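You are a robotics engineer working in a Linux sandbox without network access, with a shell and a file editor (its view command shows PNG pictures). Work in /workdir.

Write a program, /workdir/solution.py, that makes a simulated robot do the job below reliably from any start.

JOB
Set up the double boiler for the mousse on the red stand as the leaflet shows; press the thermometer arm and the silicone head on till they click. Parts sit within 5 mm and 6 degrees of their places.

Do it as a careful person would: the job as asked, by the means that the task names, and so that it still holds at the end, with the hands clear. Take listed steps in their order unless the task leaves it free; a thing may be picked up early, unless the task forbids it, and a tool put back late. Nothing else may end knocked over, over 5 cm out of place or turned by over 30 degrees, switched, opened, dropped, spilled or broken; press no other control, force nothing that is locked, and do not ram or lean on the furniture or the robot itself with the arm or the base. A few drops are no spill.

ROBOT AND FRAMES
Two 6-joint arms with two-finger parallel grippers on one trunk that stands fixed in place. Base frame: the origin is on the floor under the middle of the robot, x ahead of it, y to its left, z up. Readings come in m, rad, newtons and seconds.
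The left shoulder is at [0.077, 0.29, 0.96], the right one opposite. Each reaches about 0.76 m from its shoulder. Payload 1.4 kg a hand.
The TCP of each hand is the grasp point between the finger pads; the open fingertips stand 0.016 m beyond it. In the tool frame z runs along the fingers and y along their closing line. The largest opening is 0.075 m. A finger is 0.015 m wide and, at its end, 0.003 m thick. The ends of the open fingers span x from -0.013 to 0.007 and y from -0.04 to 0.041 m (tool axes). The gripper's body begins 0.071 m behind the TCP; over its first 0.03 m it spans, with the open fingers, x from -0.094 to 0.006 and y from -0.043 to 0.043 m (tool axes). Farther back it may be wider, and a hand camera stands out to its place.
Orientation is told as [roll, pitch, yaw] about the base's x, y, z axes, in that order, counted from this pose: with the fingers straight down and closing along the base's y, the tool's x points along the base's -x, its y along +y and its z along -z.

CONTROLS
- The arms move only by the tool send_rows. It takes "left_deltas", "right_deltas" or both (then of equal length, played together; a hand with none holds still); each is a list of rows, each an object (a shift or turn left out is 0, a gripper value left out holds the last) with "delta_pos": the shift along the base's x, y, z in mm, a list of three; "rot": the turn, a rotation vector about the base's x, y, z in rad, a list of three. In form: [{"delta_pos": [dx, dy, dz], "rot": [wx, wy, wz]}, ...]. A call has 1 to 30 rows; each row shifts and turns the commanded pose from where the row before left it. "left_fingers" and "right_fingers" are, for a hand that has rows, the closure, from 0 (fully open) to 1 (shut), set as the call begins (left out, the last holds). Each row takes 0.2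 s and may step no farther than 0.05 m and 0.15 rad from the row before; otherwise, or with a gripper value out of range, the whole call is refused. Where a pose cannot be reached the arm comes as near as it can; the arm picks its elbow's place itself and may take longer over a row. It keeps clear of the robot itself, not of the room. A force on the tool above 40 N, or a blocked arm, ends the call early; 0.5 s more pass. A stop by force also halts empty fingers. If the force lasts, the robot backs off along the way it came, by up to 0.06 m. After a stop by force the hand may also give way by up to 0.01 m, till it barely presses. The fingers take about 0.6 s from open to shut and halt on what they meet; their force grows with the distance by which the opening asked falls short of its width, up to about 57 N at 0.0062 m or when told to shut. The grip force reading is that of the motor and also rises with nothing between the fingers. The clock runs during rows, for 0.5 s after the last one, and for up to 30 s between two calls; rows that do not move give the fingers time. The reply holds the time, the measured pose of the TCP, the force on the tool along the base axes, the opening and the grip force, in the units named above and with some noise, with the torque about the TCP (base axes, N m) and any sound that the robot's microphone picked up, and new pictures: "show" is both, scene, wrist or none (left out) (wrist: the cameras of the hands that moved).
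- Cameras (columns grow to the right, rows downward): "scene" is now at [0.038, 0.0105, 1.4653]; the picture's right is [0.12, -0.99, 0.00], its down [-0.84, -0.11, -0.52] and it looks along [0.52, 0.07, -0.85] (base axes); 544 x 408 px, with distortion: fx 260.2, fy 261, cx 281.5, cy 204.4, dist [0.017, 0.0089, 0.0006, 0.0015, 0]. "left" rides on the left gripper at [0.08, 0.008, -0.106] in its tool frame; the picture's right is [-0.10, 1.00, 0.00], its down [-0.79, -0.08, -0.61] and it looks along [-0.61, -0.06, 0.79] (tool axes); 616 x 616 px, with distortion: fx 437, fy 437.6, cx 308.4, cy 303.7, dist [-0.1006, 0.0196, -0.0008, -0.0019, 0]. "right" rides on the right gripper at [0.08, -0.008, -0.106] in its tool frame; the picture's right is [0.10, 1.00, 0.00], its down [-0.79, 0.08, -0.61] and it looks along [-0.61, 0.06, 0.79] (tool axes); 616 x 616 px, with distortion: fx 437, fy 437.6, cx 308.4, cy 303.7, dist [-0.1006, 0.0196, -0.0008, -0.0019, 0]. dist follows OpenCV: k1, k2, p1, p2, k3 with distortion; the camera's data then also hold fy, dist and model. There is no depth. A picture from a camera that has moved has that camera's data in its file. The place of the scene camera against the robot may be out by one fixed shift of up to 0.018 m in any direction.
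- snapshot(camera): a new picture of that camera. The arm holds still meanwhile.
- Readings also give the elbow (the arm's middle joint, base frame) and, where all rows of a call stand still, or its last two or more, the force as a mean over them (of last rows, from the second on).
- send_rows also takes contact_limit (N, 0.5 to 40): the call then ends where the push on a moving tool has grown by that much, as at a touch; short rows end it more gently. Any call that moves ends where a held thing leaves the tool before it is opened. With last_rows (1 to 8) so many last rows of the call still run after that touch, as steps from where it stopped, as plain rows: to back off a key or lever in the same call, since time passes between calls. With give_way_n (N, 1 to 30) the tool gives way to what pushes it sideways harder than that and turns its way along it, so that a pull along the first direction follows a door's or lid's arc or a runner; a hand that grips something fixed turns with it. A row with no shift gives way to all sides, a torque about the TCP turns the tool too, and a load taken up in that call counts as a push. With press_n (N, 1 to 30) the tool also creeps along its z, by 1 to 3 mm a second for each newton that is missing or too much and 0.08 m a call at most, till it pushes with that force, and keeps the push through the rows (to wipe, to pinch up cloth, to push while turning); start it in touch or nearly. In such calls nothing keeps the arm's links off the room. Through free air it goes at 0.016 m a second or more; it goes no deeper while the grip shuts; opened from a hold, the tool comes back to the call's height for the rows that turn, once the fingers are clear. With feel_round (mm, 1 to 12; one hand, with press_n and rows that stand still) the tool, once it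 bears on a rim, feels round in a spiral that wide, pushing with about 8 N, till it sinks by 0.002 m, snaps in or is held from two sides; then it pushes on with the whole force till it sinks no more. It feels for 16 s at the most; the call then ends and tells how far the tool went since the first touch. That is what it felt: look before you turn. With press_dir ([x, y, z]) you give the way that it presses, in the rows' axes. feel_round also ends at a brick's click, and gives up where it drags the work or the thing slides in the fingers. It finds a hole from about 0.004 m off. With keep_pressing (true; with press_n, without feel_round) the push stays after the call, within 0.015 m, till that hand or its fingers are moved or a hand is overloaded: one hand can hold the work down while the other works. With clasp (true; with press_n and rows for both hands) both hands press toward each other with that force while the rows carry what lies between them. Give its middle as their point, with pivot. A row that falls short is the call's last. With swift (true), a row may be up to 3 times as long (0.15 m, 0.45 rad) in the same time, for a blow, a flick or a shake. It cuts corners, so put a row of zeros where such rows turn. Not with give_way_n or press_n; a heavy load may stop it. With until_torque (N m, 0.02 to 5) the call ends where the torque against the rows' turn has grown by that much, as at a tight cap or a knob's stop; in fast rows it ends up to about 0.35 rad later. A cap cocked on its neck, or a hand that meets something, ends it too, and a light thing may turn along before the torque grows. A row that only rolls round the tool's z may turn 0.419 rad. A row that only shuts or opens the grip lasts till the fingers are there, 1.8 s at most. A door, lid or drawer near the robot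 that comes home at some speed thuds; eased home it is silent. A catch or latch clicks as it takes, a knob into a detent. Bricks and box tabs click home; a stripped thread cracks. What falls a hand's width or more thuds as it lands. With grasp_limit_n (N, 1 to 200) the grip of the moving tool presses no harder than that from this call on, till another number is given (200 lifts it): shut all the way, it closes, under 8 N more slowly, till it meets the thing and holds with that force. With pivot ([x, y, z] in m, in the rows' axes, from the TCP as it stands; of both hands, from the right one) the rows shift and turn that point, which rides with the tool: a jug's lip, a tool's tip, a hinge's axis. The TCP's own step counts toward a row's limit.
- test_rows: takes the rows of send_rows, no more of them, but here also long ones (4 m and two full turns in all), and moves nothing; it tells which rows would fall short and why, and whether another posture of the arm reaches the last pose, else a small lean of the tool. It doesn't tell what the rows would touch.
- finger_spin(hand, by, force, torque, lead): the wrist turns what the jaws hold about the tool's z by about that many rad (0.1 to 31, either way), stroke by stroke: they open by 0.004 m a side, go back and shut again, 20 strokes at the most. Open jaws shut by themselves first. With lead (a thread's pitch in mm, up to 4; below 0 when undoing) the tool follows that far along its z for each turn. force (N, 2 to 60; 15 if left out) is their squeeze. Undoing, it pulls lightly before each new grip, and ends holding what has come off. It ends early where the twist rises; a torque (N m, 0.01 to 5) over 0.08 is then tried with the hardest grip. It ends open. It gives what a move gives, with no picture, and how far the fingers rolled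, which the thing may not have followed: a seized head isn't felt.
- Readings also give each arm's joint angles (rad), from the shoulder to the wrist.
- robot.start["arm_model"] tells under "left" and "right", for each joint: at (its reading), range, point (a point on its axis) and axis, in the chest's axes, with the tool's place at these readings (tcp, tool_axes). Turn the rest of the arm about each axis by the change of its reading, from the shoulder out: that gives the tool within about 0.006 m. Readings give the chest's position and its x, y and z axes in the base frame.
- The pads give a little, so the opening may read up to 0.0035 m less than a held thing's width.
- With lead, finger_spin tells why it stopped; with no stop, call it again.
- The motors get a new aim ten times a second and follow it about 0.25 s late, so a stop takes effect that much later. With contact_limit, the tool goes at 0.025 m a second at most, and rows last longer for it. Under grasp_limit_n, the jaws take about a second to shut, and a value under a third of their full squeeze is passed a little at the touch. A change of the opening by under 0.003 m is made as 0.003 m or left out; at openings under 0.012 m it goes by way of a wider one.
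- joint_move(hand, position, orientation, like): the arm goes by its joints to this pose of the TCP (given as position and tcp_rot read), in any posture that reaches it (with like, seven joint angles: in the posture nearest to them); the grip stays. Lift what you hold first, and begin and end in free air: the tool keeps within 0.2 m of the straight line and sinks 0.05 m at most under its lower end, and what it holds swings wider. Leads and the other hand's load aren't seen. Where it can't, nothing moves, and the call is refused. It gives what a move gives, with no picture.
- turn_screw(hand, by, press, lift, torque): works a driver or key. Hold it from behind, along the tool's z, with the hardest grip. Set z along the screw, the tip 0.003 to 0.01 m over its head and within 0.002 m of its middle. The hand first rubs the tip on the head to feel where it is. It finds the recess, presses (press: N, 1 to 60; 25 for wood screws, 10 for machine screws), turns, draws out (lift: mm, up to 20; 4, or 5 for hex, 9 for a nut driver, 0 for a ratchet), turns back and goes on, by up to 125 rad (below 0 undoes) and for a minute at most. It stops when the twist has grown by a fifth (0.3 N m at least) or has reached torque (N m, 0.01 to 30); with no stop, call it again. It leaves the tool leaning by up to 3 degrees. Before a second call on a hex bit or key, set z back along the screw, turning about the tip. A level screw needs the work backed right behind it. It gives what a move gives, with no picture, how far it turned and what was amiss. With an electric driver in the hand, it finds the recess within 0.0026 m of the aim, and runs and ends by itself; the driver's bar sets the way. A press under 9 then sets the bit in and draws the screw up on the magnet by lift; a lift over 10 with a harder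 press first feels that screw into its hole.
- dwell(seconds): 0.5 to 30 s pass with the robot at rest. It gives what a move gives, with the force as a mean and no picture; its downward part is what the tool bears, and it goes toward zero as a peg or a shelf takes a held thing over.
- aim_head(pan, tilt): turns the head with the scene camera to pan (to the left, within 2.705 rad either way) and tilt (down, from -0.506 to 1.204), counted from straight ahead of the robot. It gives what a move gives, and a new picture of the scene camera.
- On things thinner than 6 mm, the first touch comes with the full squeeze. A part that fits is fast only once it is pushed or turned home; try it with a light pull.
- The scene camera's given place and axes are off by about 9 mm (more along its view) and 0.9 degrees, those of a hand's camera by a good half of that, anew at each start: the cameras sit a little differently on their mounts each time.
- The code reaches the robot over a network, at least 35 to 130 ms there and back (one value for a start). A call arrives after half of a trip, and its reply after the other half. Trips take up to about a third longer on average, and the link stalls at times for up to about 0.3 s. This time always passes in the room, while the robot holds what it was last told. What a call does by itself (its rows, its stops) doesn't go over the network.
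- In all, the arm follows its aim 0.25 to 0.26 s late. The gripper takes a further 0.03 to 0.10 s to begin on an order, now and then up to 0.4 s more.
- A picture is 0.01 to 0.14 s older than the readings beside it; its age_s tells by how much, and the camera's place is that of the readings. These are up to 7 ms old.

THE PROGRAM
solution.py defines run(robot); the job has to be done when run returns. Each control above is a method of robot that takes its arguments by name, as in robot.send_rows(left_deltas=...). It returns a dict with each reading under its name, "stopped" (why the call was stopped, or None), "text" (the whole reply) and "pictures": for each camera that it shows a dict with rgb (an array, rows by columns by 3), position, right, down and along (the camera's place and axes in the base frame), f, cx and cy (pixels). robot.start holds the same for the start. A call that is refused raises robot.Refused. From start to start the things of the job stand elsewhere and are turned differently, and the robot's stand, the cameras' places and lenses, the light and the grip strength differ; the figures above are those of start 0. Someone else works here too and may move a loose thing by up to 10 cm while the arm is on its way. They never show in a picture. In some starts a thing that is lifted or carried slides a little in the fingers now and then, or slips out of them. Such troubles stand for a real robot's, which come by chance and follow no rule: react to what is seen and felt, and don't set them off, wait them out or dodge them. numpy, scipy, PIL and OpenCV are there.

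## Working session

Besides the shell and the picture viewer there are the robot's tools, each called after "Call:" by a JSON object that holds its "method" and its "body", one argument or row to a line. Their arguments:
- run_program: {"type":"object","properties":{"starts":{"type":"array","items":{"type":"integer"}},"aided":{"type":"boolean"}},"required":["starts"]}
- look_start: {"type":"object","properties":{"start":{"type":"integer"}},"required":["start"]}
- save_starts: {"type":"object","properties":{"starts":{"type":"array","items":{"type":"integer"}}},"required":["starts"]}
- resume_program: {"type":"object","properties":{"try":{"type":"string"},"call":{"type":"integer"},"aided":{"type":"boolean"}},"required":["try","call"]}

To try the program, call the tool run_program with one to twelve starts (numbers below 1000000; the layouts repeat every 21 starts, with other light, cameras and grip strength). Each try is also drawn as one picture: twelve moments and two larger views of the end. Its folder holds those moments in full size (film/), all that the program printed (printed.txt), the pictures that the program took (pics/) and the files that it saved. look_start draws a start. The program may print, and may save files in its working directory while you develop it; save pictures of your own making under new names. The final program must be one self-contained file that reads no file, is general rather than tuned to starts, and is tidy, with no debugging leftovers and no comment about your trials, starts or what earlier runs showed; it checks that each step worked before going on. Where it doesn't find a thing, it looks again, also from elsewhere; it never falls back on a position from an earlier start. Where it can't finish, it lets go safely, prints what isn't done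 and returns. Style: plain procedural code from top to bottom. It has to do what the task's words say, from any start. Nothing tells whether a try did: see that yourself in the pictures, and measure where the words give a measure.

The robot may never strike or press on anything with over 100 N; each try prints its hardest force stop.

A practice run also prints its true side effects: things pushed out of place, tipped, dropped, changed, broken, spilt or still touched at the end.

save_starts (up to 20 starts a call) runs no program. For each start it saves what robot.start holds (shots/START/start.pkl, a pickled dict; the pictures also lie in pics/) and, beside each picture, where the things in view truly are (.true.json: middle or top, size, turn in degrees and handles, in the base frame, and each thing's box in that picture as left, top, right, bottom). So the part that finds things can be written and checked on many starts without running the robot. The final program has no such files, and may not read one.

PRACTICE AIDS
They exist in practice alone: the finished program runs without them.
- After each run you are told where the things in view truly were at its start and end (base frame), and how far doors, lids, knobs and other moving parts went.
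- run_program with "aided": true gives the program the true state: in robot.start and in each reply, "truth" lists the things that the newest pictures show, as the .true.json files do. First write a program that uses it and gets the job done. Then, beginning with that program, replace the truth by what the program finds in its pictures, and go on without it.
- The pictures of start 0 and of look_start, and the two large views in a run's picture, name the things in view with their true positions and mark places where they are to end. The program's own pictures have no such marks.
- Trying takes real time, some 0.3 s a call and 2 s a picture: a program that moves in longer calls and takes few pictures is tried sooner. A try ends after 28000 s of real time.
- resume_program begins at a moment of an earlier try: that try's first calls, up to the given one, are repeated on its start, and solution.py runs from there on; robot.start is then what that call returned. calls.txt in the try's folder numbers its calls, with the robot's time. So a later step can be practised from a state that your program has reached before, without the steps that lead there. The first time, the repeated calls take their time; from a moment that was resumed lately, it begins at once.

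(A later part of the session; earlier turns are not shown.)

```bash
cd /workdir; cat src/70_find.py src/90_run.py
```

```text
# ---------------------------------------------------------------- finding the things

def fixtures(w):
    """The known things that stay where they are."""
    return [thing for thing in known(w) if thing.name not in w.steps]


def leeway_of(w, thing):
    """How far a thing may have slid in the fingers, or been nudged where it lies."""
    if thing.hand:
        return doubt(thing.pose, FINGERTIP, np.eye(3), [0.004, 0.0007, 0.004, 0.05, 0.1, 0.04])
    height = 0.002 if thing.kind.vessel or thing.on_stand else 0.006
    tilt, confined = (0.03, 40) if thing.kind.vessel else (0.004 / thing.kind.radius, 3)
    spread = [0.008, 0.008, height, tilt, tilt, 0.1] if thing.kind.grips else [0.006, 0.006, 0, 0, 0, 0.03]
    return doubt(pose_of(w, thing), middle_of(w, thing), np.eye(3), spread) / (confined if thing.on_stand else 1)


def watch(w, pics, *things):
    """Follows the fixtures and the given things in pictures. Gives how much was seen of the last one."""
    for thing in fixtures(w) + [thing for thing in things if thing.name in w.steps]:
        if thing.name == "leaflet":
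            loosen(w, thing, leeway_of(w, thing) / 9)
        least = 0.1 if thing.name == "stand" else 0.2 if thing.name in w.steps else 0.35
        thing.seen = sum(observe(w, pic, thing, leeway_of(w, thing), least=least) for pic in pics)
        if len(pics) > 1 and thing.name in w.steps:
            observe(w, pics[0], thing, least=least)
        if abs(thing.seen) > 0.18 and not thing.hand:
            thing.missed = thing.seen < 0
    return things[-1].seen if things else 0


def sample(image, pixels):
    return cv2.remap(image, pixels.astype("f4").reshape(-1, *pixels.shape[-2:]), None, cv2.INTER_LINEAR).squeeze()


def note_grey(w, pic):
    """Notes how a camera shows the bare table round the stand; colours are told against that."""
    points = apply(w.things["stand"].pose, np.mgrid[-0.2:0.2:0.015, -0.23:0.4:0.015, 0:1].reshape(3, -1).T)
    points = points[distances(gather(solids_of(w, known(w))), points).min(0) > 0.015]
    points = apply(inverse(camera_pose(w, pic)), points)
    w.greys[pic.camera] += list(sample(pic.image, project(pic, points))[in_sight(pic, points, blockers(w, pic))])


def colours_at(w, pic, pixels):
    return sample(pic.image, pixels) - np.median(w.greys[pic.camera] or pic.image[::8, ::8].reshape(-1, 3), axis=0)


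def suits(shape, colours):
    spread = [0.45, 0.07, 0.07] + np.abs(shape.colour) * [0, 0.3, 0.35]
    return 1 / (1 + (((colours - shape.colour) / spread) ** 2).sum(-1) ** 2)


def halo(points, gap):
    """Sixteen points that lie just outside some points of a plane."""
    ways = np.array([rz(a)[:2, 0] for a in np.arange(16) * np.pi / 8])
    return points[(points @ ways.T).argmax(0)] + gap * ways


def unclaimed(w, pic, thing, points):
    """Which points (camera axes) are in sight with no other known thing close behind them."""
    camera = camera_pose(w, pic)
    down = -points @ camera[2, :3]
    return in_sight(pic, points * (np.minimum(camera[2, 3] - TABLE, down + 0.012) / down)[:, None], blockers(w, pic, thing))


def explained(w, pic, but):
    """A mask of the picture that is 1 along the outlines of the other things that have been found."""
    mask = np.zeros(pic.image.shape[:2], "f4")
    for thing in known(w):
        if thing is not but and max(thing.merits, default=0) > 0.7:
            T = inverse(camera_pose(w, pic)) @ pose_of(w, thing)
            edges = showing(thing.kind, inverse(T)[:3, 3])
            edges = edges[in_sight(pic, apply(T, edges[:, :3]))]
            ends = edges[:, None, :3] + (edges[:, 3:6] * edges[:, 13:])[:, None] * [[-1], [1]]
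            cv2.polylines(mask, list(project(pic, apply(T, ends)).round().astype("i4")), False, 1, 4)
    return mask


def stencil(w, pic, shape, T, level):
    """Where a shape's outline, core and surround show on a level plane, and which map is to be read for each point."""
    camera = camera_pose(w, pic)
    eye = camera[:3, 3]
    edges = showing(shape, apply(inverse(T), eye))[::2]
    _, normals, lengths, _ = imaged(pic, edges, inverse(camera) @ T)
    shares = lengths * (normals @ np.linalg.inv(normals.T * lengths @ normals / lengths.sum() + np.eye(2) / 10) * normals).sum(1)
    k = np.searchsorted(np.cumsum(shares) / shares.sum(), (np.arange(60) + 0.5) / 60)
    ways = np.round(np.arctan2(normals[k, 1], normals[k, 0]) / np.pi * WAYS) % WAYS
    rays = apply(T, np.vstack([edges[k, :3], shape.core[:20]])) - eye
    points = (eye + rays * (level - eye[2]) / rays[:, 2:])[:, :2]
    return np.vstack([points, halo(points, 0.005)]), np.r_[ways, [WAYS] * 20, [WAYS + 1] * 16]


def likely_poses(w, pic, thing, rest, mask):
    """Slides a thing's outline over the whole table at every turn; gives scores and frames of the best spots."""
    shape, cell, tile, rim = thing.kind, 0.002, 60, 300
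    level = apply(lying(shape, rest, 0, 0, 0, TABLE + shape.floor), shape.points)[:, 2].mean()
    grid = np.moveaxis(np.mgrid[:360 if shape.grips else 540, :660, :1][..., 0], 0, -1) * cell + [0.18, -0.64, level]
    points = apply(inverse(camera_pose(w, pic)), grid)
    free = unclaimed(w, pic, thing, points[1::3, 1::3].reshape(-1, 3)).reshape(-1, 220).repeat(3, 0).repeat(3, 1)
    pixels, slack = project(pic, points), 0.8 + 0.0014 * pic.focal[0] / np.linalg.norm(points, axis=2)
    near = np.stack([1 / (1 + (sample(far, pixels) / slack) ** 2) for far in pic.far])
    colour, plain = suits(shape, colours_at(w, pic, pixels)), suits(shape, np.zeros(3))
    near *= 1 - 0.6 * sample(mask, pixels)
    maps = np.concatenate([near - 0.6 * near.mean(0) - 0.12, (1 - 0.8 * plain) * np.array([colour - 0.5, 0.2 - colour])])
    maps = np.pad((maps * free).astype("f4"), [(0, 0), (rim, rim), (rim, rim)])
    reached = np.hypot(grid[..., 0] - 0.06, np.abs(grid[..., 1]) - 0.3) < 0.77 + (not shape.grips)
    span = shape.yaws / (shape.turns if abs(rest[2, 2]) > 0.999 else 1)
    scores, yaws = np.zeros((2, *free.shape), "f4")
    margin = int(0.25 * shape.radius / cell)
    coloured = np.pad((colour + 0.5 * plain > 0.4) & free & reached, margin)
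    for i, j in np.ndindex(grid.shape[0] // tile, grid.shape[1] // tile):
        part = np.s_[i * tile:(i + 1) * tile, j * tile:(j + 1) * tile]
        if coloured[i * tile:(i + 1) * tile + 2 * margin, j * tile:(j + 1) * tile + 2 * margin].sum() < 20:
            continue
        middle = grid[part].mean((0, 1))[:2]
        for yaw in np.linspace(-span, span, int(2 * span * min(shape.radius, 0.15) / 0.006) + 1, endpoint=False):
            spots, layers = stencil(w, pic, shape, lying(shape, rest, yaw, *middle, TABLE + shape.floor), level)
            cells = np.c_[layers, np.clip(((spots - middle) / cell).round(), -rim, rim) + rim + [i * tile, j * tile]]
            score = sum(maps[k, a:a + tile, b:b + tile] for k, a, b in cells.astype(int).tolist()) / 60
            yaws[part][score > scores[part]] = yaw
            scores[part] = np.maximum(scores[part], score)
    peaks = (scores == cv2.dilate(scores, np.ones((19, 19), np.uint8))) & (scores > 0.15) & reached
    return [(score, lying(shape, rest, yaw, x, y, TABLE + shape.floor))
            for score, yaw, (x, y, _) in sorted(zip(scores[peaks], yaws[peaks], grid[peaks].tolist()))[-12:]]


def come_to_rest(w, thing, T, eye):
    """Moves a frame along the line of sight until the thing lies on the table or on a board."""
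    boards = supports(w) if thing.kind.grips else gather([table_solid()])
    ray = unit(eye - apply(T, thing.kind.middle))
    points = apply(T, np.vstack([thing.kind.points, thing.kind.core]))
    for rise in np.arange(0, 0.023, 0.001) - thing.kind.floor:
        if distances(boards, points + rise * ray / ray[2]).min() > -0.0005:
            return shifted(T, rise * ray / ray[2])
    return T


def tipped(w, thing, T, eye):
    """For each board whose edge a thing hangs over, its frame when it has tipped down onto the table."""
    points, frames = apply(T, thing.kind.points) * [1, 1, 0], []
    for board in fixtures(w):
        beyond = distances(gather(solids_of(w, [board])[:1]), points + TABLE * UP)[0]
        if board.kind.flat and beyond.min() < 0 and beyond.max() > 0.01:
            axis = np.cross(UP, unit(np.linalg.lstsq(points - points.mean(0), beyond, rcond=None)[0]))
            R = Rotation.from_rotvec(axis * min(0.009 / beyond.max(), 0.42)).as_matrix()
            frames.append(come_to_rest(w, thing, shifted(turned(T, R, apply(T, thing.kind.middle)), -0.003 * UP), eye))
    return frames


def merit_of(w, pic, thing, found, mask):
    """How surely a fit shows the thing: by its outline, above all where that matches least, and by its colour."""
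    shape = thing.kind
    core = apply(found.T, shape.core)
    free = unclaimed(w, pic, thing, core)
    inside = suits(shape, colours_at(w, pic, project(pic, core))) @ free / max(free.sum(), 0.5 * found.share * len(core))
    around = suits(shape, colours_at(w, pic, halo(project(pic, apply(found.T, shape.points)), 5))).mean()
    plain = suits(shape, np.zeros(3))
    flaws = 0.6 * max(0.6 - inside - 0.55 * plain * free.mean(), 0) + 0.4 * max(around - 0.15 - plain, 0)
    others = gather([table_solid(-0.01)] + solids_of(w, [other for other in known(w) if other is not thing and sure(other)]))
    flaws += min((distances(others, apply(camera_pose(w, pic), core)).min(0) < -0.002).mean(), 0.2)
    flaws += 0.6 * max(found.hits @ sample(mask, found.pixels) - 0.05, 0)
    hidden = 1 - max(found.share, in_sight(pic, core, blockers(w, pic, thing)).mean())
    flaws += (0.25 if shape.radius > 0.15 else 0.7) * hidden ** 2
    return 0.6 * found.match + 0.4 * found.weakest - flaws


def heading_of(shape, T):
    """Where a utensil or a board points; these look much the same when turned end for end."""
    return T[:3, 2] if shape.floor else shape.flat * T[:3, 0]


def spot(w, pic, thing, least, guesses=()):
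    """Searches a picture for a thing; if it is found with more than the least merit, its place is noted.

    In doubt, a thing lies in its usual way, and points as it was last known to.
    """
    shape, eye, mask = thing.kind, camera_pose(w, pic)[:3, 3], explained(w, pic, thing)
    unusual = 0.03 if thing.handled or thing.name == "thermometer" else 0.12
    rests = shape.rests if thing.handled or not shape.floor else shape.rests[:1]
    scored = [(score - unusual * (i > 0), i, T) for i, rest in enumerate(rests)
              for score, T in likely_poses(w, pic, thing, rest, mask)]
    scored.sort(key=lambda entry: -entry[0])
    poses = [(0, T) for T in guesses] + [(i, come_to_rest(w, thing, T, eye)) for score, i, T in scored[:12]
                                         if score > scored[0][0] - 0.15]
    poses += [(i, turned(T, rz(np.pi), apply(T, shape.middle))) for i, T in poses[:3] if shape.floor or shape.turns == 1]
    tilt = 0.005
    if shape.grips and not shape.vessel:
        tilt = 0.004 / shape.radius
        poses += [(i, pose) for i, T in poses for pose in tipped(w, thing, T, eye)]
    before, best = (thing.pose, thing.on_stand, w.P.copy()), None
    for i, T in poses:
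        middle = apply(T, shape.middle)
        spread = (doubt(T, middle, np.eye(3), [0.003, 0.003, 0.0007, tilt, tilt, 0.005 / shape.radius])
                  + doubt(T, middle, turn_onto(UP, unit(eye - middle)), [0, 0, 0.004 * (tilt > 0.01), 0, 0, 0]))
        set_pose(w, thing, T, spread)
        found = sighting(w, pic, thing, least=0.42 if shape.radius > 0.06 else 0.65)
        if found and found.surprise < 25:
            merit = merit_of(w, pic, thing, found, mask) - unusual * (i > 0)
            merit -= 0.07 * (heading_of(shape, T) @ thing.heading < 0)
            if merit > least:
                least, best = merit, (T, spread, found)
    thing.pose, thing.on_stand, w.P = before
    if best:
        T, spread, found = best
        anywhere = doubt(T, apply(T, shape.middle), np.eye(3), [0.1, 0.1, 0, 0, 0, 0.15])
        set_pose(w, thing, T, spread + anywhere)
        narrow, wide = [found.information + np.linalg.inv(found.covariance + more) for more in (0, anywhere)]
        correct(w, found.A, found.covariance + anywhere, np.linalg.solve(wide, narrow @ found.change), found.information)
        thing.merits = [] if pic.camera == "scene" and shape.grips else [least]
    return bool(best)


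def forget(thing):
    thing.pose, thing.merits = None, []


def sure(thing):
    return sum(sorted(thing.merits)[-2:]) > 1.5 or sum(sorted(thing.merits)[-3:]) > 1.95


def take_stock(w, pic, wanted):
    """Checks what is known against a picture, and searches it for the wanted things that aren't sure yet."""
    for thing in known(w):
        large = thing.kind.radius > 0.15
        if thing.name == "leaflet":
            loosen(w, thing, leeway_of(w, thing) / 9)
        observe(w, pic, thing, None if sure(thing) and thing.kind.vessel else leeway_of(w, thing), least=0.15 if large else 0.5)
        found = thing in wanted and sighting(w, pic, thing, tries=0, least=0.42 if thing.kind.radius > 0.06 else 0.65)
        if found:
            thing.merits.append(merit_of(w, pic, thing, found, explained(w, pic, thing)))
            if not sure(thing) and np.mean(thing.merits) < 0.5:
                forget(thing)
    for thing in wanted:
        if not sure(thing) and max(thing.merits, default=0) < 0.87:
            guesses = [goal_of(w, thing)] if thing.handled else []
            if thing.name == "thermometer" and w.things["rest"].pose is not None:
                guesses.append(w.things["rest"].pose @ frame(HOLDER))
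            spot(w, pic, thing, max(np.mean(thing.merits or [0]) + 0.04, 0.58), guesses)


def look_down(w, point, distance, but=None):
    """A hand's picture of a point from about straight above, or at least from well aside the direction `but`."""
    def liking(rays, q):
        return 6 * rays[:, 2] + 0.5 * q[:, 5] ** 2 + (0 if but is None else 25 * np.maximum(rays @ but - 0.8, 0))

    return look(w, SIDE, point, distance, (0, 0.9), liking=liking)


def confirm(w, wanted):
    """Looks closely at each thing that isn't sure yet; what isn't there is forgotten again."""
    for thing in wanted:
        ray = None
        for _ in range(3):
            if thing.pose is not None and not sure(thing):
                point = middle_of(w, thing)
                pic = look_down(w, point, np.array([0.27, 0.33]) + thing.kind.radius, ray)
                if pic:
                    ray = unit(point - camera_pose(w, pic)[:3, 3])
                    take_stock(w, pic, wanted)
        if not sure(thing):
            forget(thing)


def overview(w, wanted):
    """Takes the arms out of the scene camera's way, and searches its picture for things."""
    for hand in SIDE:
        park(w, hand)
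    pic = photograph(w, "scene")[0]
    for thing in wanted:
        if thing.pose is None and spot(w, pic, thing, 0.5) and thing.name == "stand":
            note_grey(w, pic)


def sweep(w, wanted, thorough=False):
    """Goes over the table with the hands' cameras until the wanted things are found."""
    for side in (1, -1):
        for x, y in [(-0.15, 0.11), (-0.15, 0.34), (0.12, 0.34), (0.1, 0.13)]:
            if thorough or any(thing.pose is None for thing in wanted):
                point = apply(w.centre, [x, side * y, 0]) + w.rng.normal(0, [0.015, 0.015, 0])
                pic = look_down(w, point, (0.36, 0.42))
                if pic:
                    take_stock(w, pic, wanted)


def find(w, wanted):
    """Searches for things, first in the scene camera's picture, then all over the table."""
    for search in (overview, sweep, sweep, None):
        confirm(w, wanted)
        if search and any(thing.pose is None for thing in wanted):
            search(w, wanted)


def look_round(w, thing, *beside):
    """Looks at a thing from one side after another until it is plain whether it is there; True if it is."""
    point, rays, seen = middle_of(w, thing), [], 0

    def liking(new, q):
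        return 2 * new[:, 2] + sum(15 * np.maximum(new @ ray - 0.7, 0) for ray in rays)

    for _ in range(3):
        distance = np.array([0.19, 0.27]) + 1.2 * thing.kind.radius
        pic = abs(seen) < 0.7 and look(w, SIDE, point, distance, (0.2, 1), liking=liking, but=[thing.name])
        if pic:
            rays.append(unit(point - camera_pose(w, pic)[:3, 3]))
            seen += watch(w, [pic], *beside, thing)
    return seen > 0


def find_again(w, thing):
    """Makes sure of a thing that was missed. While it is sought, the hands keep above the height of its top."""
    if thing.lost or not look_round(w, thing):
        lost = [other for other in known(w) if other is thing or (other.on_stand and thing.name == "stand")]
        top = max(apply(pose_of(w, other), other.kind.points)[:, 2].max() for other in lost) - TABLE
        point, before = np.r_[middle_of(w, thing)[:2], TABLE + 0.02], (thing.pose, thing.on_stand)
        w.clutter = 0.11 if thing.kind.grips else max(top, 0.11)
        thing.heading = heading_of(thing.kind, pose_of(w, thing))
        forget(thing)
        try:
            pic = look_down(w, point, np.array([0.3, 0.37]) + thing.kind.radius)
            if pic:
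                take_stock(w, pic, [thing])
            find(w, [thing])
        finally:
            w.clutter, found = 0, thing.pose is not None
            if not found:
                thing.pose, thing.on_stand = before
        if not found and (thing.kind.grips or thing.name == "stand"):
            thing.missed = thing.lost = True
            raise Unseen(f"the {thing.name} is not to be seen")
    thing.missed = False


def check_fixtures(w):
    for thing in fixtures(w):
        if thing.missed:
            find_again(w, thing)


def calibrate(w, hand):
    """Learns an arm's errors by looking at the stand from four postures that differ as much as they can."""
    stand, postures = w.things["stand"], []

    def liking(rays, q):
        return -1.5 * np.min([np.linalg.norm(q - other, axis=1) for other in postures], axis=0, initial=2)

    for _ in range(6):
        pic = look(w, [hand], apply(stand.pose, 0.03 * UP), (0.3, 0.42), (0.2, 1 if postures else 0.6), liking=liking)
        if pic and not postures:
            observe_fingers(w, pic)
        found = pic and sighting(w, pic, stand, tries=6)
        if found and found.match > 0.66 and found.surprise < 35:
            correct(w, found.A, found.covariance, found.change, found.information)
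            note_grey(w, pic)
            postures.append(w.arms[hand].q)
        if len(postures) == 4:
            park(w, hand)
            return True
    return False


def survey(w):
    """Finds the stand and the leaflet, calibrates both arms on the stand and finds all other things."""
    for hand in SIDE:
        observe_fingers(w, study(w.robot.start["pictures"][hand], hand))
    aim_here(w, w.robot.start)
    stand, leaflet, *others = w.things.values()
    x, P = w.x, w.P
    for pan, tilt in [(0, 0.85), (0.3, 0.95), (-0.3, 0.95), (0, 1)]:
        w.x, w.P = x.copy(), P.copy()
        for thing in known(w):
            forget(thing)
        overview(w, [thing for thing in w.things.values() if not thing.kind.grips])
        if stand.pose is not None and leaflet.pose is not None and all(calibrate(w, hand) for hand in SIDE):
            break
        w.robot.aim_head(pan=pan, tilt=tilt)
    else:
        raise Setback("the stand or the leaflet is not to be seen")
    w.centre = stand.pose
    sweep(w, others, thorough=True)
    for _ in range(3):
        find(w, others)
    points = np.vstack([apply(pose_of(w, thing), thing.kind.points) for thing in known(w)])
    w.left_limit = max(w.left_limit, points[:, 1].max() + 0.02)
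    w.clutter, w.table = 0, ConvexHull(points[:, :2]).equations
    lacking = [name for name in w.steps if w.things[name].pose is None]
    if lacking:
        raise Setback("not to be seen: " + ", ".join(lacking))
    for thing in known(w):
        thing.first = pose_of(w, thing)


# ---------------------------------------------------------------- the job

def is_done(w, thing):
    return thing.on_stand and not thing.missed and sits(w, thing)


def free_hands(w):
    """After a setback: lays a held thing down, at worst where it came from, and takes the hands up out of the way."""
    for hand, arm in w.arms.items():
        arm.bound = []
        for last in (False, False, True):
            try:
                if arm.held:
                    lift(w, arm.held)
                    lay_down(w, arm.held, arm.origin if last else choose_move(w, arm.held, True, arm.origin).stop)
                T = tool_pose(w, hand)
                if T[2, 3] < TABLE + 0.15:
                    travel(w, hand, over(w, hand, T, UP, TABLE + 0.19 - T[2, 3], moving_balls(w, hand)))
            except Setback as setback:
                print(setback)


def handle(w, thing, early):
    """Takes a part in hand once: to press it home, to put it in its place, or to lay it down for a better grip."""
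    press = choose_press(w, thing)
    move = press or choose_move(w, thing, early)
    pick(w, thing, move)
    if not press:
        lift(w, thing)
        check_fixtures(w)
        stop = choose_move(w, thing, early, move.stop).stop
        if stop is not None:
            lay_down(w, thing, stop)
            return
        enter(w, thing)
    seat(w, thing)


def bring(w, thing, early=False):
    """Works on a part until it is seen to sit in its place or, if early, until it lies within easy reach."""
    unseen = 0
    for _ in range(10):
        try:
            check_fixtures(w)
            if thing.missed:
                find_again(w, thing)
            if is_done(w, thing) or thing.clicked:
                return
            handle(w, thing, early)
            if early:
                return
        except Setback as setback:
            print(setback)
            free_hands(w)
            thing.missed = True
            unseen += isinstance(setback, Unseen)
            if thing.hand or unseen == 4:
                break
    raise Setback(f"the {thing.name} could not be put in its place")


def assemble(w):
    """Goes through the leaflet's steps. Parts that earlier ones would shut in are fetched forward first."""
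    parts = [w.things[name] for name in w.steps]
    order_chunks(w)
    for thing in parts:
        if least_cost(ways_to_pick(w, thing, True)) > max(least_cost(ways_to_pick(w, thing)) + 3, 7):
            bring(w, thing, early=True)
    for i, thing in enumerate(parts):
        for part in parts[i::-1]:
            if part.kind is thing.kind:
                bring(w, part)


def review(w):
    """Looks the whole set-up over, and sets right what has shifted since and bears no other part."""
    parts = [w.things[name] for name in w.steps]
    bearing = ["bowl"] + [base for base, _ in w.steps.values()]
    look_round(w, w.things["stand"], *parts)
    for thing in parts:
        thing.allowed = 1
        if not is_done(w, thing):
            thing.missed = not look_round(w, thing, w.things[w.steps[thing.name][0]])
        if not is_done(w, thing) and thing.name not in bearing:
            bring(w, thing)


def run(robot):
    w = new_world(robot)
    try:
        survey(w)
        assemble(w)
        review(w)
    except Setback as setback:
        print(setback)
    for hand in SIDE:
        try:
            park(w, hand)
        except Setback as setback:
            print(setback)
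    left = [name for name in w.steps if not is_done(w, w.things[name])]
    print("Not done: " + ", ".join(left) if left else "The double boiler is set up.")
```

```bash
cd /workdir; cat src/00_head.py src/20_shapes.py; cat dev/q15.py; cat dev/drop.py
```

```text
"""Sets up the double boiler on the red stand as the leaflet shows.

The outlines of the known parts are fitted to the pictures. One Kalman filter keeps the
places of all things together with the errors of the arms and cameras. Each part is picked
up, seen again in the fingers, brought over its place, put in and checked.
Frames are 4 x 4 matrices in metres; shapes are written in millimetres.
"""
from contextlib import suppress
from functools import lru_cache
from itertools import permutations
from types import SimpleNamespace

import cv2
import numpy as np
from scipy.sparse.csgraph import dijkstra
from scipy.spatial import ConvexHull
from scipy.spatial.transform import Rotation

X, Y, UP = np.eye(3)
TABLE = 0.74
SIDE = {"left": 1.0, "right": -1.0}
OTHER = {"left": "right", "right": "left"}

# The arm: link lengths, joint ranges, stiffness (N m / rad) and the lead that overcomes friction (rad).
UPPER_ARM, WRIST = 0.264, 0.074
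FOREARM = np.array([-0.06, 0, 0.245])
TOOL = np.array([0.044, 0, 0.1663])
LOWEST = np.array([-1.3, -0.7, 0.42, -1.48, 0.1, -2.0])
HIGHEST = np.array([1.5, 1.95, 2.7, 1.49, 3.04, 2.0])
LINK_MASS = np.array([1.47, 0.98, 0.47, 0.40, 0.75])
STIFFNESS = np.array([80.0, 80, 80, 10, 10, 10])
FRICTION = np.array([5, 20, 16, 16, 10, 11]) / 1000
STRETCH = np.array([0, 1, -2, 1, 0, 0]) / np.sqrt(6)
MOST_BIAS = np.array([12, 25, 30, 40, 35, 30]) / 1000
OPEN = 0.075
FINGERTIP = 0.012 * UP
HOLDER = np.array([0.1045, 0.0677, 0.013])

# Sections of a finger: z, front x, back x, inner y, outer y (mm, y from the pad).
FINGER = np.array([(-70, 5.5, -88, 5, 23), (-45, 5.4, -62.3, 3.55, 20.94), (-12.54, 5.23, -29.59, 0.83, 7.55),
                   (1.68, 5.16, -19, 0.46, 5.06), (14.52, 5.1, -5.65, 0.12, 2.81)])


class Setback(Exception):
    """A step did not work out."""


class Unseen(Setback):
    """A search of the whole table did not turn a thing up."""


# ---------------------------------------------------------------- shapes of the things

def loft(rings, hides=True, spacing=2.0, crease=0.6):
    """A surface through rings of points: samples of its edges, and its hull for telling what it hides.

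    A sample holds its place, its direction, the normals of its two faces, from how far it shows inside the
    outline, and its length.
    """
    rings = np.array(rings, float) / 1000
    V = np.concatenate([0 * rings[:1] + rings[0].mean(0), rings, 0 * rings[:1] + rings[-1].mean(0)])
    W = np.roll(V, -1, 1)
    N = unit(np.cross(W[1:] - V[:-1], V[1:] - W[:-1]) * 1e6)
    a, b, n1, n2 = [np.vstack([around.reshape(-1, 3), along.reshape(-1, 3)]) for around, along in
                    [(V[1:-1], V[1:-2]), (W[1:-1], V[2:-1]), (N[:-1], N[1:-1]), (N[1:], np.roll(N, 1, 1)[1:-1])]]
    length = np.linalg.norm(b - a, axis=1)
    n = np.maximum(1, (1000 * length / spacing + 0.377).astype(int))
    i = np.repeat(np.arange(len(n)), n)
    share = (np.arange(len(i)) - (np.cumsum(n) - n)[i] + 0.5) / n[i]
    sharp = (n1 * n2).sum(1) < np.cos(crease)
    edges = np.c_[a[i] + (b - a)[i] * share[:, None], np.c_[unit(b - a), n1, n2, 9 * sharp, length / n][i]]
    corners = rings[:, ::max(1, rings.shape[1] // 24)].reshape(-1, 3)
    return edges, [np.unique(ConvexHull(corners).equations.round(5), axis=0)] if hides else []


def lathe(profile, x=0, y=0, n=48, **options):
    a = np.arange(n) * 2 * np.pi / n
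    return loft([np.c_[x + r * np.cos(a), y + r * np.sin(a), z + 0 * a] for r, z in profile], **options)


def block(profile, x=0, y=0, **options):
    corners = [(1, 1), (-1, 1), (-1, -1), (1, -1)]
    return loft([[(x + a * u / 2, y + b * v / 2, z) for a, b in corners] for u, v, z in profile], **options)


def plate(u, v, height, radii):
    corners = [(1, 1), (-1, 1), (-1, -1), (1, -1)]
    return loft([[(a * (u / 2 - r) + (r - inset) * np.cos(t), b * (v / 2 - r) + (r - inset) * np.sin(t), z)
                  for i, ((a, b), r) in enumerate(zip(corners, radii)) for t in np.linspace(i, i + 1, 8) * np.pi / 2]
                 for inset, z in [(1, 0), (0, 1), (0, height - 1), (1, height)]], spacing=4, crease=1)


def pot_handle(side):
    half = [(22, 61)] + [(11 + 11 * np.cos(a), 77 + 11 * np.sin(a)) for a in np.linspace(0, np.pi / 2, 5)]
    path = side * np.array(half + [(-x, y) for x, y in half[::-1]])
    a = np.arange(12) * np.pi / 6
    return loft([np.c_[x - 2.6 * dy * np.cos(a), y + 2.6 * dx * np.cos(a), 56 + 2.6 * np.sin(a)]
                 for (x, y), (dx, dy) in zip(path, unit(np.gradient(path, axis=0)))], hides=False, crease=3)


def marking(piece, facing, sight=9):
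    """The top edge of a piece as a mere line on a face that looks up or down; it shows up to a distance."""
    edges = piece[0][piece[0][:, 2] > piece[0][:, 2].max() - 1e-6]
    edges[:, 6:13] = *facing, *facing, sight
    edges[:, 13] *= 1.7
    return edges, []


def above(piece, z, hides=True):
    """Only those edges of a piece that lie above z."""
    return piece[0][piece[0][:, 2] > z / 1000], piece[1] if hides else []


def box(u, v, bottom, top, x=0, y=0, corner=0, wall=1e4, lean=0, padding=0):
    """A solid to keep clear of: its frame, then its half sizes, corner radius, wall and padding."""
    middle = np.array([x, y, (bottom + top) / 2]) / 1000
    return frame(middle, ry(lean)), np.array([u / 2, v / 2, (top - bottom) / 2, corner, wall, padding]) / 1000


def drum(r, bottom, top, x=0, y=0, wall=1e4):
    return box(2 * r, 2 * r, bottom, top, x, y, r, wall)


def grips(centre, closing, down, past, width, cost=0.0, pitches=range(-40, 51, 5), best=15, final=True):
    """Ways to pinch a thing from above, for both senses of the closing line and many leans of the tool.

    The fingertips end `past` mm below the centre. Only a final grip serves to put the thing in its place.
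    """
    found = []
    centre, down = np.array(centre) / 1000, np.array(down, float)
    for y in (closing, -closing):
        for pitch in pitches:
            R = np.c_[np.cross(y, down), y, down] @ ry(-np.radians(pitch))
            pad = np.array([-0.3 * past, 0, 16 - past]) / 1000
            tips = (np.array([[0.005, 0, 0.016], [-0.005, 0, 0.016]]) - pad) @ R.T @ down
            tool = frame(centre - R @ pad + (past / 1000 - tips.max()) * down, R)
            found.append(SimpleNamespace(tool=tool, centre=centre, down=down, width=width / 1000,
                                         cost=cost + ((pitch - best) / 50) ** 2, final=final, swing=0.0))
    return found


def stance(tip, roll=0):
    """The turn of a thing that is rolled about its z and then tipped about y, both in degrees."""
    return ry(np.radians(tip)) @ rz(np.radians(roll))


def kind(pieces, solids=(), flat=False, **facts):
    """What is known of a sort of thing.

    turns: how often it looks alike in a full turn; rests: the stances in which it can lie; stops: those in which it may
    be let go on the way; lead: how deep it goes into its place; play: how far off it may be on entering; press: the
    push that seats it; floor: the height at which a utensil usually lies; snug: how far it is turned in its socket;
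    mouth and glass: radius and height of a vessel's opening.
    """
    edges = np.vstack([piece[0] for piece in pieces])
    size = np.ptp(edges[:, :3], axis=0)
    points = edges[:1, :3]
    apart = np.full(len(edges), np.inf)
    for _ in range(70):
        apart = np.minimum(apart, np.linalg.norm(edges[:, :3] - points[-1], axis=1))
        points = np.vstack([points, edges[apart.argmax(), :3]])
    usual = dict(turns=1, yaws=np.pi, floor=0.0, colour=(0, 0, 0), grips=[], clicks=False,
                 mass=0.02, squeeze=200, lead=0.0, play=0.001, press=2, vessel=False, glass=None, mouth=None,
                 match=0.55, snug=0.042)
    for key in ("rests", "stops"):
        facts[key] = [stance(*np.ravel(angles)) for angles in facts.get(key, [0])]
    hulls = sum([piece[1] for piece in pieces], [])
    core = points[np.random.default_rng(0).integers(len(points), size=(3, 1500))].mean(0)
    core = core[np.any([(core @ faces[:, :3].T + faces[:, 3] < 0).all(1) for faces in hulls], 0)][:70]
    screens = hulls[:1] if "mouth" in facts else hulls[int(flat):]
    return SimpleNamespace(edges=edges, hulls=hulls, screens=screens, solids=solids, points=points, core=core, flat=flat,
                           middle=edges[:, :3].min(0) + size / 2, radius=np.linalg.norm(size) / 2, **{**usual, **facts})


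def flat_grips(thickness, stations):
    """Grips on the narrow sides of a flat utensil, at stations of (z, width, cost)."""
    return sum([grips((0, 0, z), Y, X, thickness / 2 - 1, width, cost) for z, width, cost in stations], [])


def edge_grips(thickness, width, stations):
    """Grips on the flat sides of a utensil that stands on its edge, good only for tipping it over."""
    return sum([grips((0, 0, z) + (8 - width / 2) * down, X, down, 8, thickness, 1, final=False)
                for z in stations for down in (Y, -Y)], [])


def leaflet_kind():
    """The leaning leaflet. Its outline is faint against a wall, so the red stands that are printed on it count too."""
    face = frame([-97, 0, 2], ry(np.radians(30)))
    corners = np.array([(0, 117.9, 190.7), (0, 17.3, 187), (0, -79.4, 186.6), (0, 129.6, 97), (0, -78.2, 98.7),
                        (0, -179.9, 98.6), (0, 25.2, 9.6), (0, -84.5, 12)])
    strokes = [(corner, way) for corner in corners for way in [(0, 58, 12), (0, -11, 18.5)]]
    strokes += [((0, -197, 68.3), (0, 85, 0)), ((0, -197, 23.2), (0, 85, 0)), ((0, -197, 23.2), (0, 0, 45))]
    printed = [np.r_[apply(face, start + along * unit(way)) / 1000, face[:3, :3] @ unit(way), np.tile(-face[:3, 0], 2), 9, 0.012]
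               for start, way in np.array(strokes) for along in np.arange(6, np.linalg.norm(way) - 2, 3)]
    sheet = loft([apply(face, [(4, 210, z), (0, 210, z), (0, -210, z), (4, -210, z)]) for z in (0, 302)], spacing=6)
    shape = kind([sheet, (np.array(printed), []), above(block([(180, 420, 0), (180, 420, 3)], 6, spacing=6), 2.9)],
                 [box(14, 430, -22, 290, -20, lean=np.radians(30)), box(193, 420, 0, 3)],
                 colour=(-0.15, 0.45, -0.22), yaws=0.6)
    spots = np.vstack([corners + [0, 3, 13], corners + [0, 29, 14], [(0, -162, z) for z in (32, 41, 50, 59)]])
    shape.core = apply(face, spots) / 1000
    return shape


def skew_grips():
    """Grips askew on the round end of the thermometer arm. Fingers that shut over its bar swing it round."""
    found = []
    for skew in (-0.45, -0.17, 0.17, 0.45):
        for grip in grips((0, 75.3, 7), rz(skew) @ X, -UP, 5, 20.6, 5):
            grip.final = abs(skew) < 0.2 or grip.tool[1, 2] < -0.3
            grip.swing = abs(skew) / 3
            found.append(grip)
    return found


def catalogue():
    stand = kind(
        [plate(170, 340, 6, [42, 42, 20.7, 20.7]),
         above(lathe([(72.2, 6), (72.2, 13.9), (68, 13.9), (66.3, 11), (66.3, 6)], 0, 82.5, n=96), 6.1, False),
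         above(lathe([(32.7, 6), (32.7, 13.9), (28.7, 13.9), (27.3, 11), (27.3, 6)], -40.8, -97.4), 6.1, False),
         above(lathe([(7, 6), (7, 149)], 0, -27.75, n=24), 6.1),
         block([(8, 8, 149), (8, 8, 160.3), (4.2, 4.2, 163)], 0, -27.75),
         above(block([(14.6, 34.7, 6), (14.6, 34.7, 49), (9.8, 29.9, 49), (6.6, 26.7, 46)], 52, -67.5), 6.1),
         above(block([(17.5, 28.7, 6), (17.5, 28.7, 49), (12.7, 23.9, 49), (9.5, 20.7, 46)], 52, -132.5), 6.1)],
        [box(170, 340, -10, 6, corner=20), drum(72.2, 0, 14, 0, 82.5, 6), drum(32.7, 0, 14, -40.8, -97.4, 5.4),
         drum(7, 0, 163, 0, -27.75), box(14.6, 34.7, 0, 49, 52, -67.5), box(17.5, 28.7, 0, 49, 52, -132.5)],
        flat=True, colour=(-0.45, 0.7, -0.33))
    platter = kind([plate(60, 180, 8, [12.5] * 4)], [box(60, 180, -10, 8, corner=12)],
                   flat=True, turns=2, colour=(0.45, 0.03, -0.05))
    rest = kind(
        [block([(280, 200, 0), (280, 200, 8)], spacing=4), lathe([(15.7, 8), (15.7, 107)], 104.5, 67.7, n=32)],
        [box(280, 200, -10, 8), drum(16, 0, 107, 104.5, 67.7, 10), box(8, 110, 0, 20, 51, -41.5),
         box(8, 110, 0, 20, -70, -41.5), box(8, 66, 0, 20, -62, 62), box(8, 66, 0, 20, -102, 62)],
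        flat=True, colour=(-0.5, 0.2, -0.21))
    sag = ry(np.radians(11))
    pot = kind(
        [lathe([(57, 0), (62.3, 2.3), (64.6, 7.5), (64.6, 69)], n=72, crease=3),
         lathe([(65.3 + 3.5 * np.cos(a), 69.6 + 2.4 * np.sin(a)) for a in np.radians(range(-90, 200, 30))], n=72, crease=3),
         above(lathe([(60.3, 0), (60.3, 5.9)], n=72), 1, False), pot_handle(1), pot_handle(-1)],
        [drum(65, 0, 71, wall=3), drum(68.5, 68, 71, wall=6), drum(62, 0, 3),
         box(50, 26, 53, 59, 0, 78), box(50, 26, 53, 59, 0, -78)],
        grips=sum([grips(rz(a) @ [63.5, 0, 62], rz(a) @ sag @ X, rz(a) @ sag @ -UP, 14, 7, 0, range(0, 51, 10), 20)
                   for a in np.radians(range(-50, 51, 10))], []),
        turns=2, mass=0.3, lead=0.008, play=0.0015, press=3, vessel=True, mouth=(0.0635, 0.071), match=0.5,
        colour=(-0.1, 0.03, -0.03))
    bowl = kind(
        [lathe([(36, 0), (57.6, 12.5), (58.5, 36.6)], n=72, crease=3),
         lathe([(58.5, 36.6), (71.3, 41.3), (72.2, 62.4)], n=72, crease=3),
         lathe([(76.3, 62.4), (76.3, 66), (71.6, 66), (71.6, 62.4)], n=72)],
        [drum(45, 0, 4), drum(59, 4, 40, wall=5), drum(72, 37, 43, wall=17), drum(74, 40, 66, wall=4)],
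        grips=grips((73.5, 0, 58), ry(0.05) @ X, ry(0.05) @ -UP, 11, 5, pitches=range(0, 66, 5), best=20),
        turns=24, mass=0.25, lead=0.038, play=0.0015, press=3, vessel=True, glass=(0.0716, 0.066))
    cup = kind(
        [lathe([(23, 0), (25.1, 0.9), (26, 3), (26, 42), (22.8, 42), (22.8, 30)], crease=1)], [drum(26, 0, 42)],
        grips=grips((0, 0, 29), Y, -UP, 13, 52, pitches=range(-20, 51, 5), best=20),
        turns=24, mass=0.08, squeeze=20, lead=0.008, vessel=True, colour=(-0.1, 0.24, -0.45))
    chunk = kind(
        [block([(26, 26, 0), (26, 26, 5), (20.8, 20.8, 15.2)], spacing=1.5)], [box(26, 26, 0, 6), box(23, 23, 0, 15)],
        grips=grips((0, 0, 5), Y, -UP, 3.5, 26, 0, range(-55, 51, 5), 20) + grips((0, 0, 5), Y, UP, 6, 26, 1)
        + grips((0, 0, 5), Y, X, 6, 26, 1),
        turns=4, rests=[0, 104, 180], stops=[0, 40, 115], mass=0.01, squeeze=15, colour=(-0.75, 0.16, -0.12))
    arm = kind(
        [block([(17.7, 75.8, 0), (17.7, 75.8, 14)], 0, 29), lathe([(10.3, 0), (10.3, 14), (6, 14), (2.5, 10)], 0, 75.3, n=32),
         above(block([(8, 8, 10), (8, 8, 14)]), 13.9, False), marking(block([(11.2, 11.2, -1), (11.2, 11.2, 0)]), -UP),
         marking(lathe([(2.8, -1), (2.8, 0)], 0, 75.3, n=16), -UP)],
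        [box(17.7, 76, 0, 14, 0, 29), drum(10.3, 0, 14, 0, 75.3)],
        grips=sum([grips((0, y, 7), X, -UP, 5, 17.7, y / 10) for y in (1, 15, 35, 55)]
                  + [grips((0, y, 7), UP, down, 7, 14, y / 7) for y in (22, 35) for down in (X, -X)], skew_grips()),
        rests=[0, 90, -90], clicks=True, lead=0.014, play=0.0007, press=3, colour=(-0.8, 0.02, -0.01))
    thermometer = kind(
        [lathe([(0.5, 0), (1.55, 2), (1.55, 94)], n=16, crease=1), lathe([(4.7, 94), (4.7, 104)], n=24),
         lathe([(19.4, 104), (19.4, 114)]), marking(lathe([(17.8, 113), (17.8, 114)]), UP, 0.245)],
        [drum(2, 0, 104), drum(19.4, 104, 114)],
        grips=sum([grips((0, 0, 109), Y, ry(a) @ -UP, 8, 38.8, pitches=[15]) for a in np.radians(range(0, 181, 6))], [])
        + sum([grips((0, 0, z), Y, ry(a) @ -UP, 3 + z / 12, 3, 5.5 - z / 50, pitches=[15], final=False)
               for z in (25, 45, 65, 85) for a in np.radians(range(60, 181, 10))], []),
        turns=36, rests=[80, 155, 180], stops=[80, 105], squeeze=30, lead=0.094, press=1)
    handle = kind(
        [block([(5.7, 14, 0), (9, 19.8, 6), (9, 19.8, 148.5)]),
         block([(4, 12.1, 148.5), (4, 12.1, 172), (2.5, 8, 177)])],
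        [box(9, 20, 0, 148.5), box(4, 12.7, 148, 177)],
        grips=flat_grips(9, [(138, 20, 0), (120, 20, 0.3), (100, 20, 1), (70, 20, 1), (45, 20, 1.5)])
        + edge_grips(9, 20, [135, 110, 80, 50]),
        turns=2, rests=[90, (90, 90)], stops=[90, (90, 50)], floor=0.02, lead=0.043, play=0.0007, press=4,
        colour=(0.58, 0.02, -0.01))
    head = kind(
        [block([(11, 39.7, 0), (11, 50, 5.1), (11, 50, 45.5), (5.1, 50, 67.8), (3.6, 39.8, 76)])], [box(11, 50, 0, 76)],
        grips=flat_grips(11, [(16, 50, 0.2), (26, 50, 0), (34, 50, 0), (42, 50, 0.2)]) + edge_grips(11, 50, [20, 35]),
        turns=2, rests=[90, (90, 90)], stops=[90, (90, 55)], floor=0.02, clicks=True, lead=0.028, play=0.0007, press=3,
        colour=(0.05, -0.02, 0.095))
    beech = kind(
        [block([(5.6, 17.5, 0), (6, 26, 6), (6, 26, 130)]),
         block([(6, 26, 130), (5.5, 44.5, 174), (5.5, 48.4, 222), (5.5, 37.5, 230)])],
        [box(6, 26, 0, 135), box(6, 38, 135, 160), box(6, 47, 160, 230)],
        grips=flat_grips(6, [(198, 46.5, 0), (184, 45.3, 0), (118, 26, 0), (90, 26, 0.5), (60, 26, 1.5)]),
        turns=2, rests=[90], stops=[90], floor=0.02, squeeze=28, lead=0.043, play=0.0007, press=4, snug=0.053,
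        colour=(0.3, 0.16, -0.27))
    return {"stand": stand, "leaflet": leaflet_kind(), "rest": rest, "platter": platter, "pot": pot, "bowl": bowl, "cup": cup,
            "beech spatula": beech, "spatula handle": handle, "silicone head": head, "thermometer arm": arm,
            "chunk 1": chunk, "chunk 2": chunk, "chunk 3": chunk, "thermometer": thermometer}


def leaflet_steps():
    """The parts in the leaflet's order, each with the thing that it goes on and its frame on that thing."""
    steps = [("pot", "stand", (0, 82.5, 8), 0), ("bowl", "pot", (0, 0, 34), 0)]
    steps += [(f"chunk {i + 1}", "stand", rz(a) @ [0, 23, 0] + [0, 82.5, 47], a)
              for i, a in enumerate(np.radians([-120, 120, 0]))]
    steps += [("cup", "stand", (-40.8, -97.4, 7.5), 0), ("thermometer arm", "stand", (0, -27.75, 149), 0),
              ("thermometer", "thermometer arm", (0, 75.3, -80), 0), ("spatula handle", "stand", (52, -132.5, 7.5), 0),
              ("silicone head", "spatula handle", (0, 0, 149), 0), ("beech spatula", "stand", (52, -67.5, 7.5), 0)]
    return {name: (base, frame(np.array(p) / 1000, rz(a))) for name, base, p, a in steps}


@lru_cache(maxsize=None)
def finger_shape(width):
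    pieces = []
    for side in (1, -1):
        rings = [[(x, side * (500 * width + y), z) for x, y in
                  [(front, outer), (back, min(outer, inner + 3)), (back, inner), (front, inner)][::side]]
                 for z, front, back, inner, outer in FINGER]
        edges, hulls = above(loft(rings, spacing=1, crease=3), -40)
        edges[edges[:, 2] > 0.01, 13] *= 3
        pieces.append((edges, hulls))
    return kind(pieces)


# gain of look-alike turns in logged pictures
from r import *
np.set_printoptions(precision=2,suppress=True,linewidth=200)
def score(w,pic,t,F):
    before=t.pose;t.pose=before@F;f=sighting(w,pic,t,leeway_of(w,t)/4,least=.4)
    if f:
        t.pose=t.pose@twist(f.change);g=sighting(w,pic,t,leeway_of(w,t)/4,least=.3,tries=0);f=g or f
    t.pose=before;return f
for run in sys.argv[2:]:
    D=load(run);n=sys.argv[1];out=[]
    for i,(r,c,p) in enumerate(D['pics']):
        if c=='scene' or 'state' not in r or not any(e[0]==i and e[1]==n for e in D['ev']): continue
        v=r['state']['things'][n]
        if v[0] is None or v[1] or v[3]['on_stand']: continue
        w=world_at(D,r['state']);t=w.things[n];pic=study(shot(p),c);watch(w,[pic]);m=t.kind.middle
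        fs=[score(w,pic,t,turned(np.eye(4),R,m)) for R in (np.eye(3),)+((rz(np.pi),ry(np.pi)) if 'arm' in n else (rx(np.pi),))]
        if all(fs): out.append(f"{i}:d{np.linalg.norm(apply(fs[0].T,m))*100:.0f}s{fs[0].share*10:.0f} {fs[0].match*100:.0f}"+''.join(f"{(f.match-fs[0].match)*100:+.0f}" for f in fs[1:]))
    print(run,' | '.join(out[:16]))
# ==== dev: let things go in the first carry
_carry = carry; _dropped = set()
CHANCES = {"pot": .3, "bowl": .3, "cup": .3, "chunk 1": .4, "chunk 2": .4, "chunk 3": .4}
def carry(w, thing):
    rng = np.random.default_rng(int(abs(w.robot.start["left_position"][0] * 1e4 + w.robot.start["right_position"][1] * 1e7)) + int(thing.at[0]))
    if thing.name not in _dropped:
        _dropped.add(thing.name)
        hand = thing.hand
        way = ways_to_put(w, thing, as_held=True).get((hand, HELD))
        if way and rng.random() < CHANCES.get(thing.name, 1):
            path = route(w, hand, over(w, hand, way.pose @ inverse(thing.pose), UP, thing.kind.lead + 0.025, moving_balls(w, hand)))
            k = min(rng.integers(3, 9), len(path) - 2)
            drive_freely(w, hand, path[:k])
            print("TEST DROP", thing.name, (middle_of(w, thing) * 1000).round())
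            drive_freely(w, hand, path[k:k + 2], **closure(hand, w.arms[hand].width + 0.012))
            work_fingers(w, hand, 0, 10)
            check_hold(w, hand)
    _carry(w, thing)
_bring = bring
def bring(w, thing, early=False):
    try:
        if thing.name + "!" not in _dropped and w.steps[thing.name][0] + "!" not in _dropped: _bring(w, thing, early)
    except Setback as s:
        print(s); _dropped.add(thing.name + "!")
        if thing.name in ("pot", "bowl") or thing.hand: raise
        if thing.lost: set_pose(w, thing, frame([1, -1, 0]), np.eye(6) * 1e-6)
```

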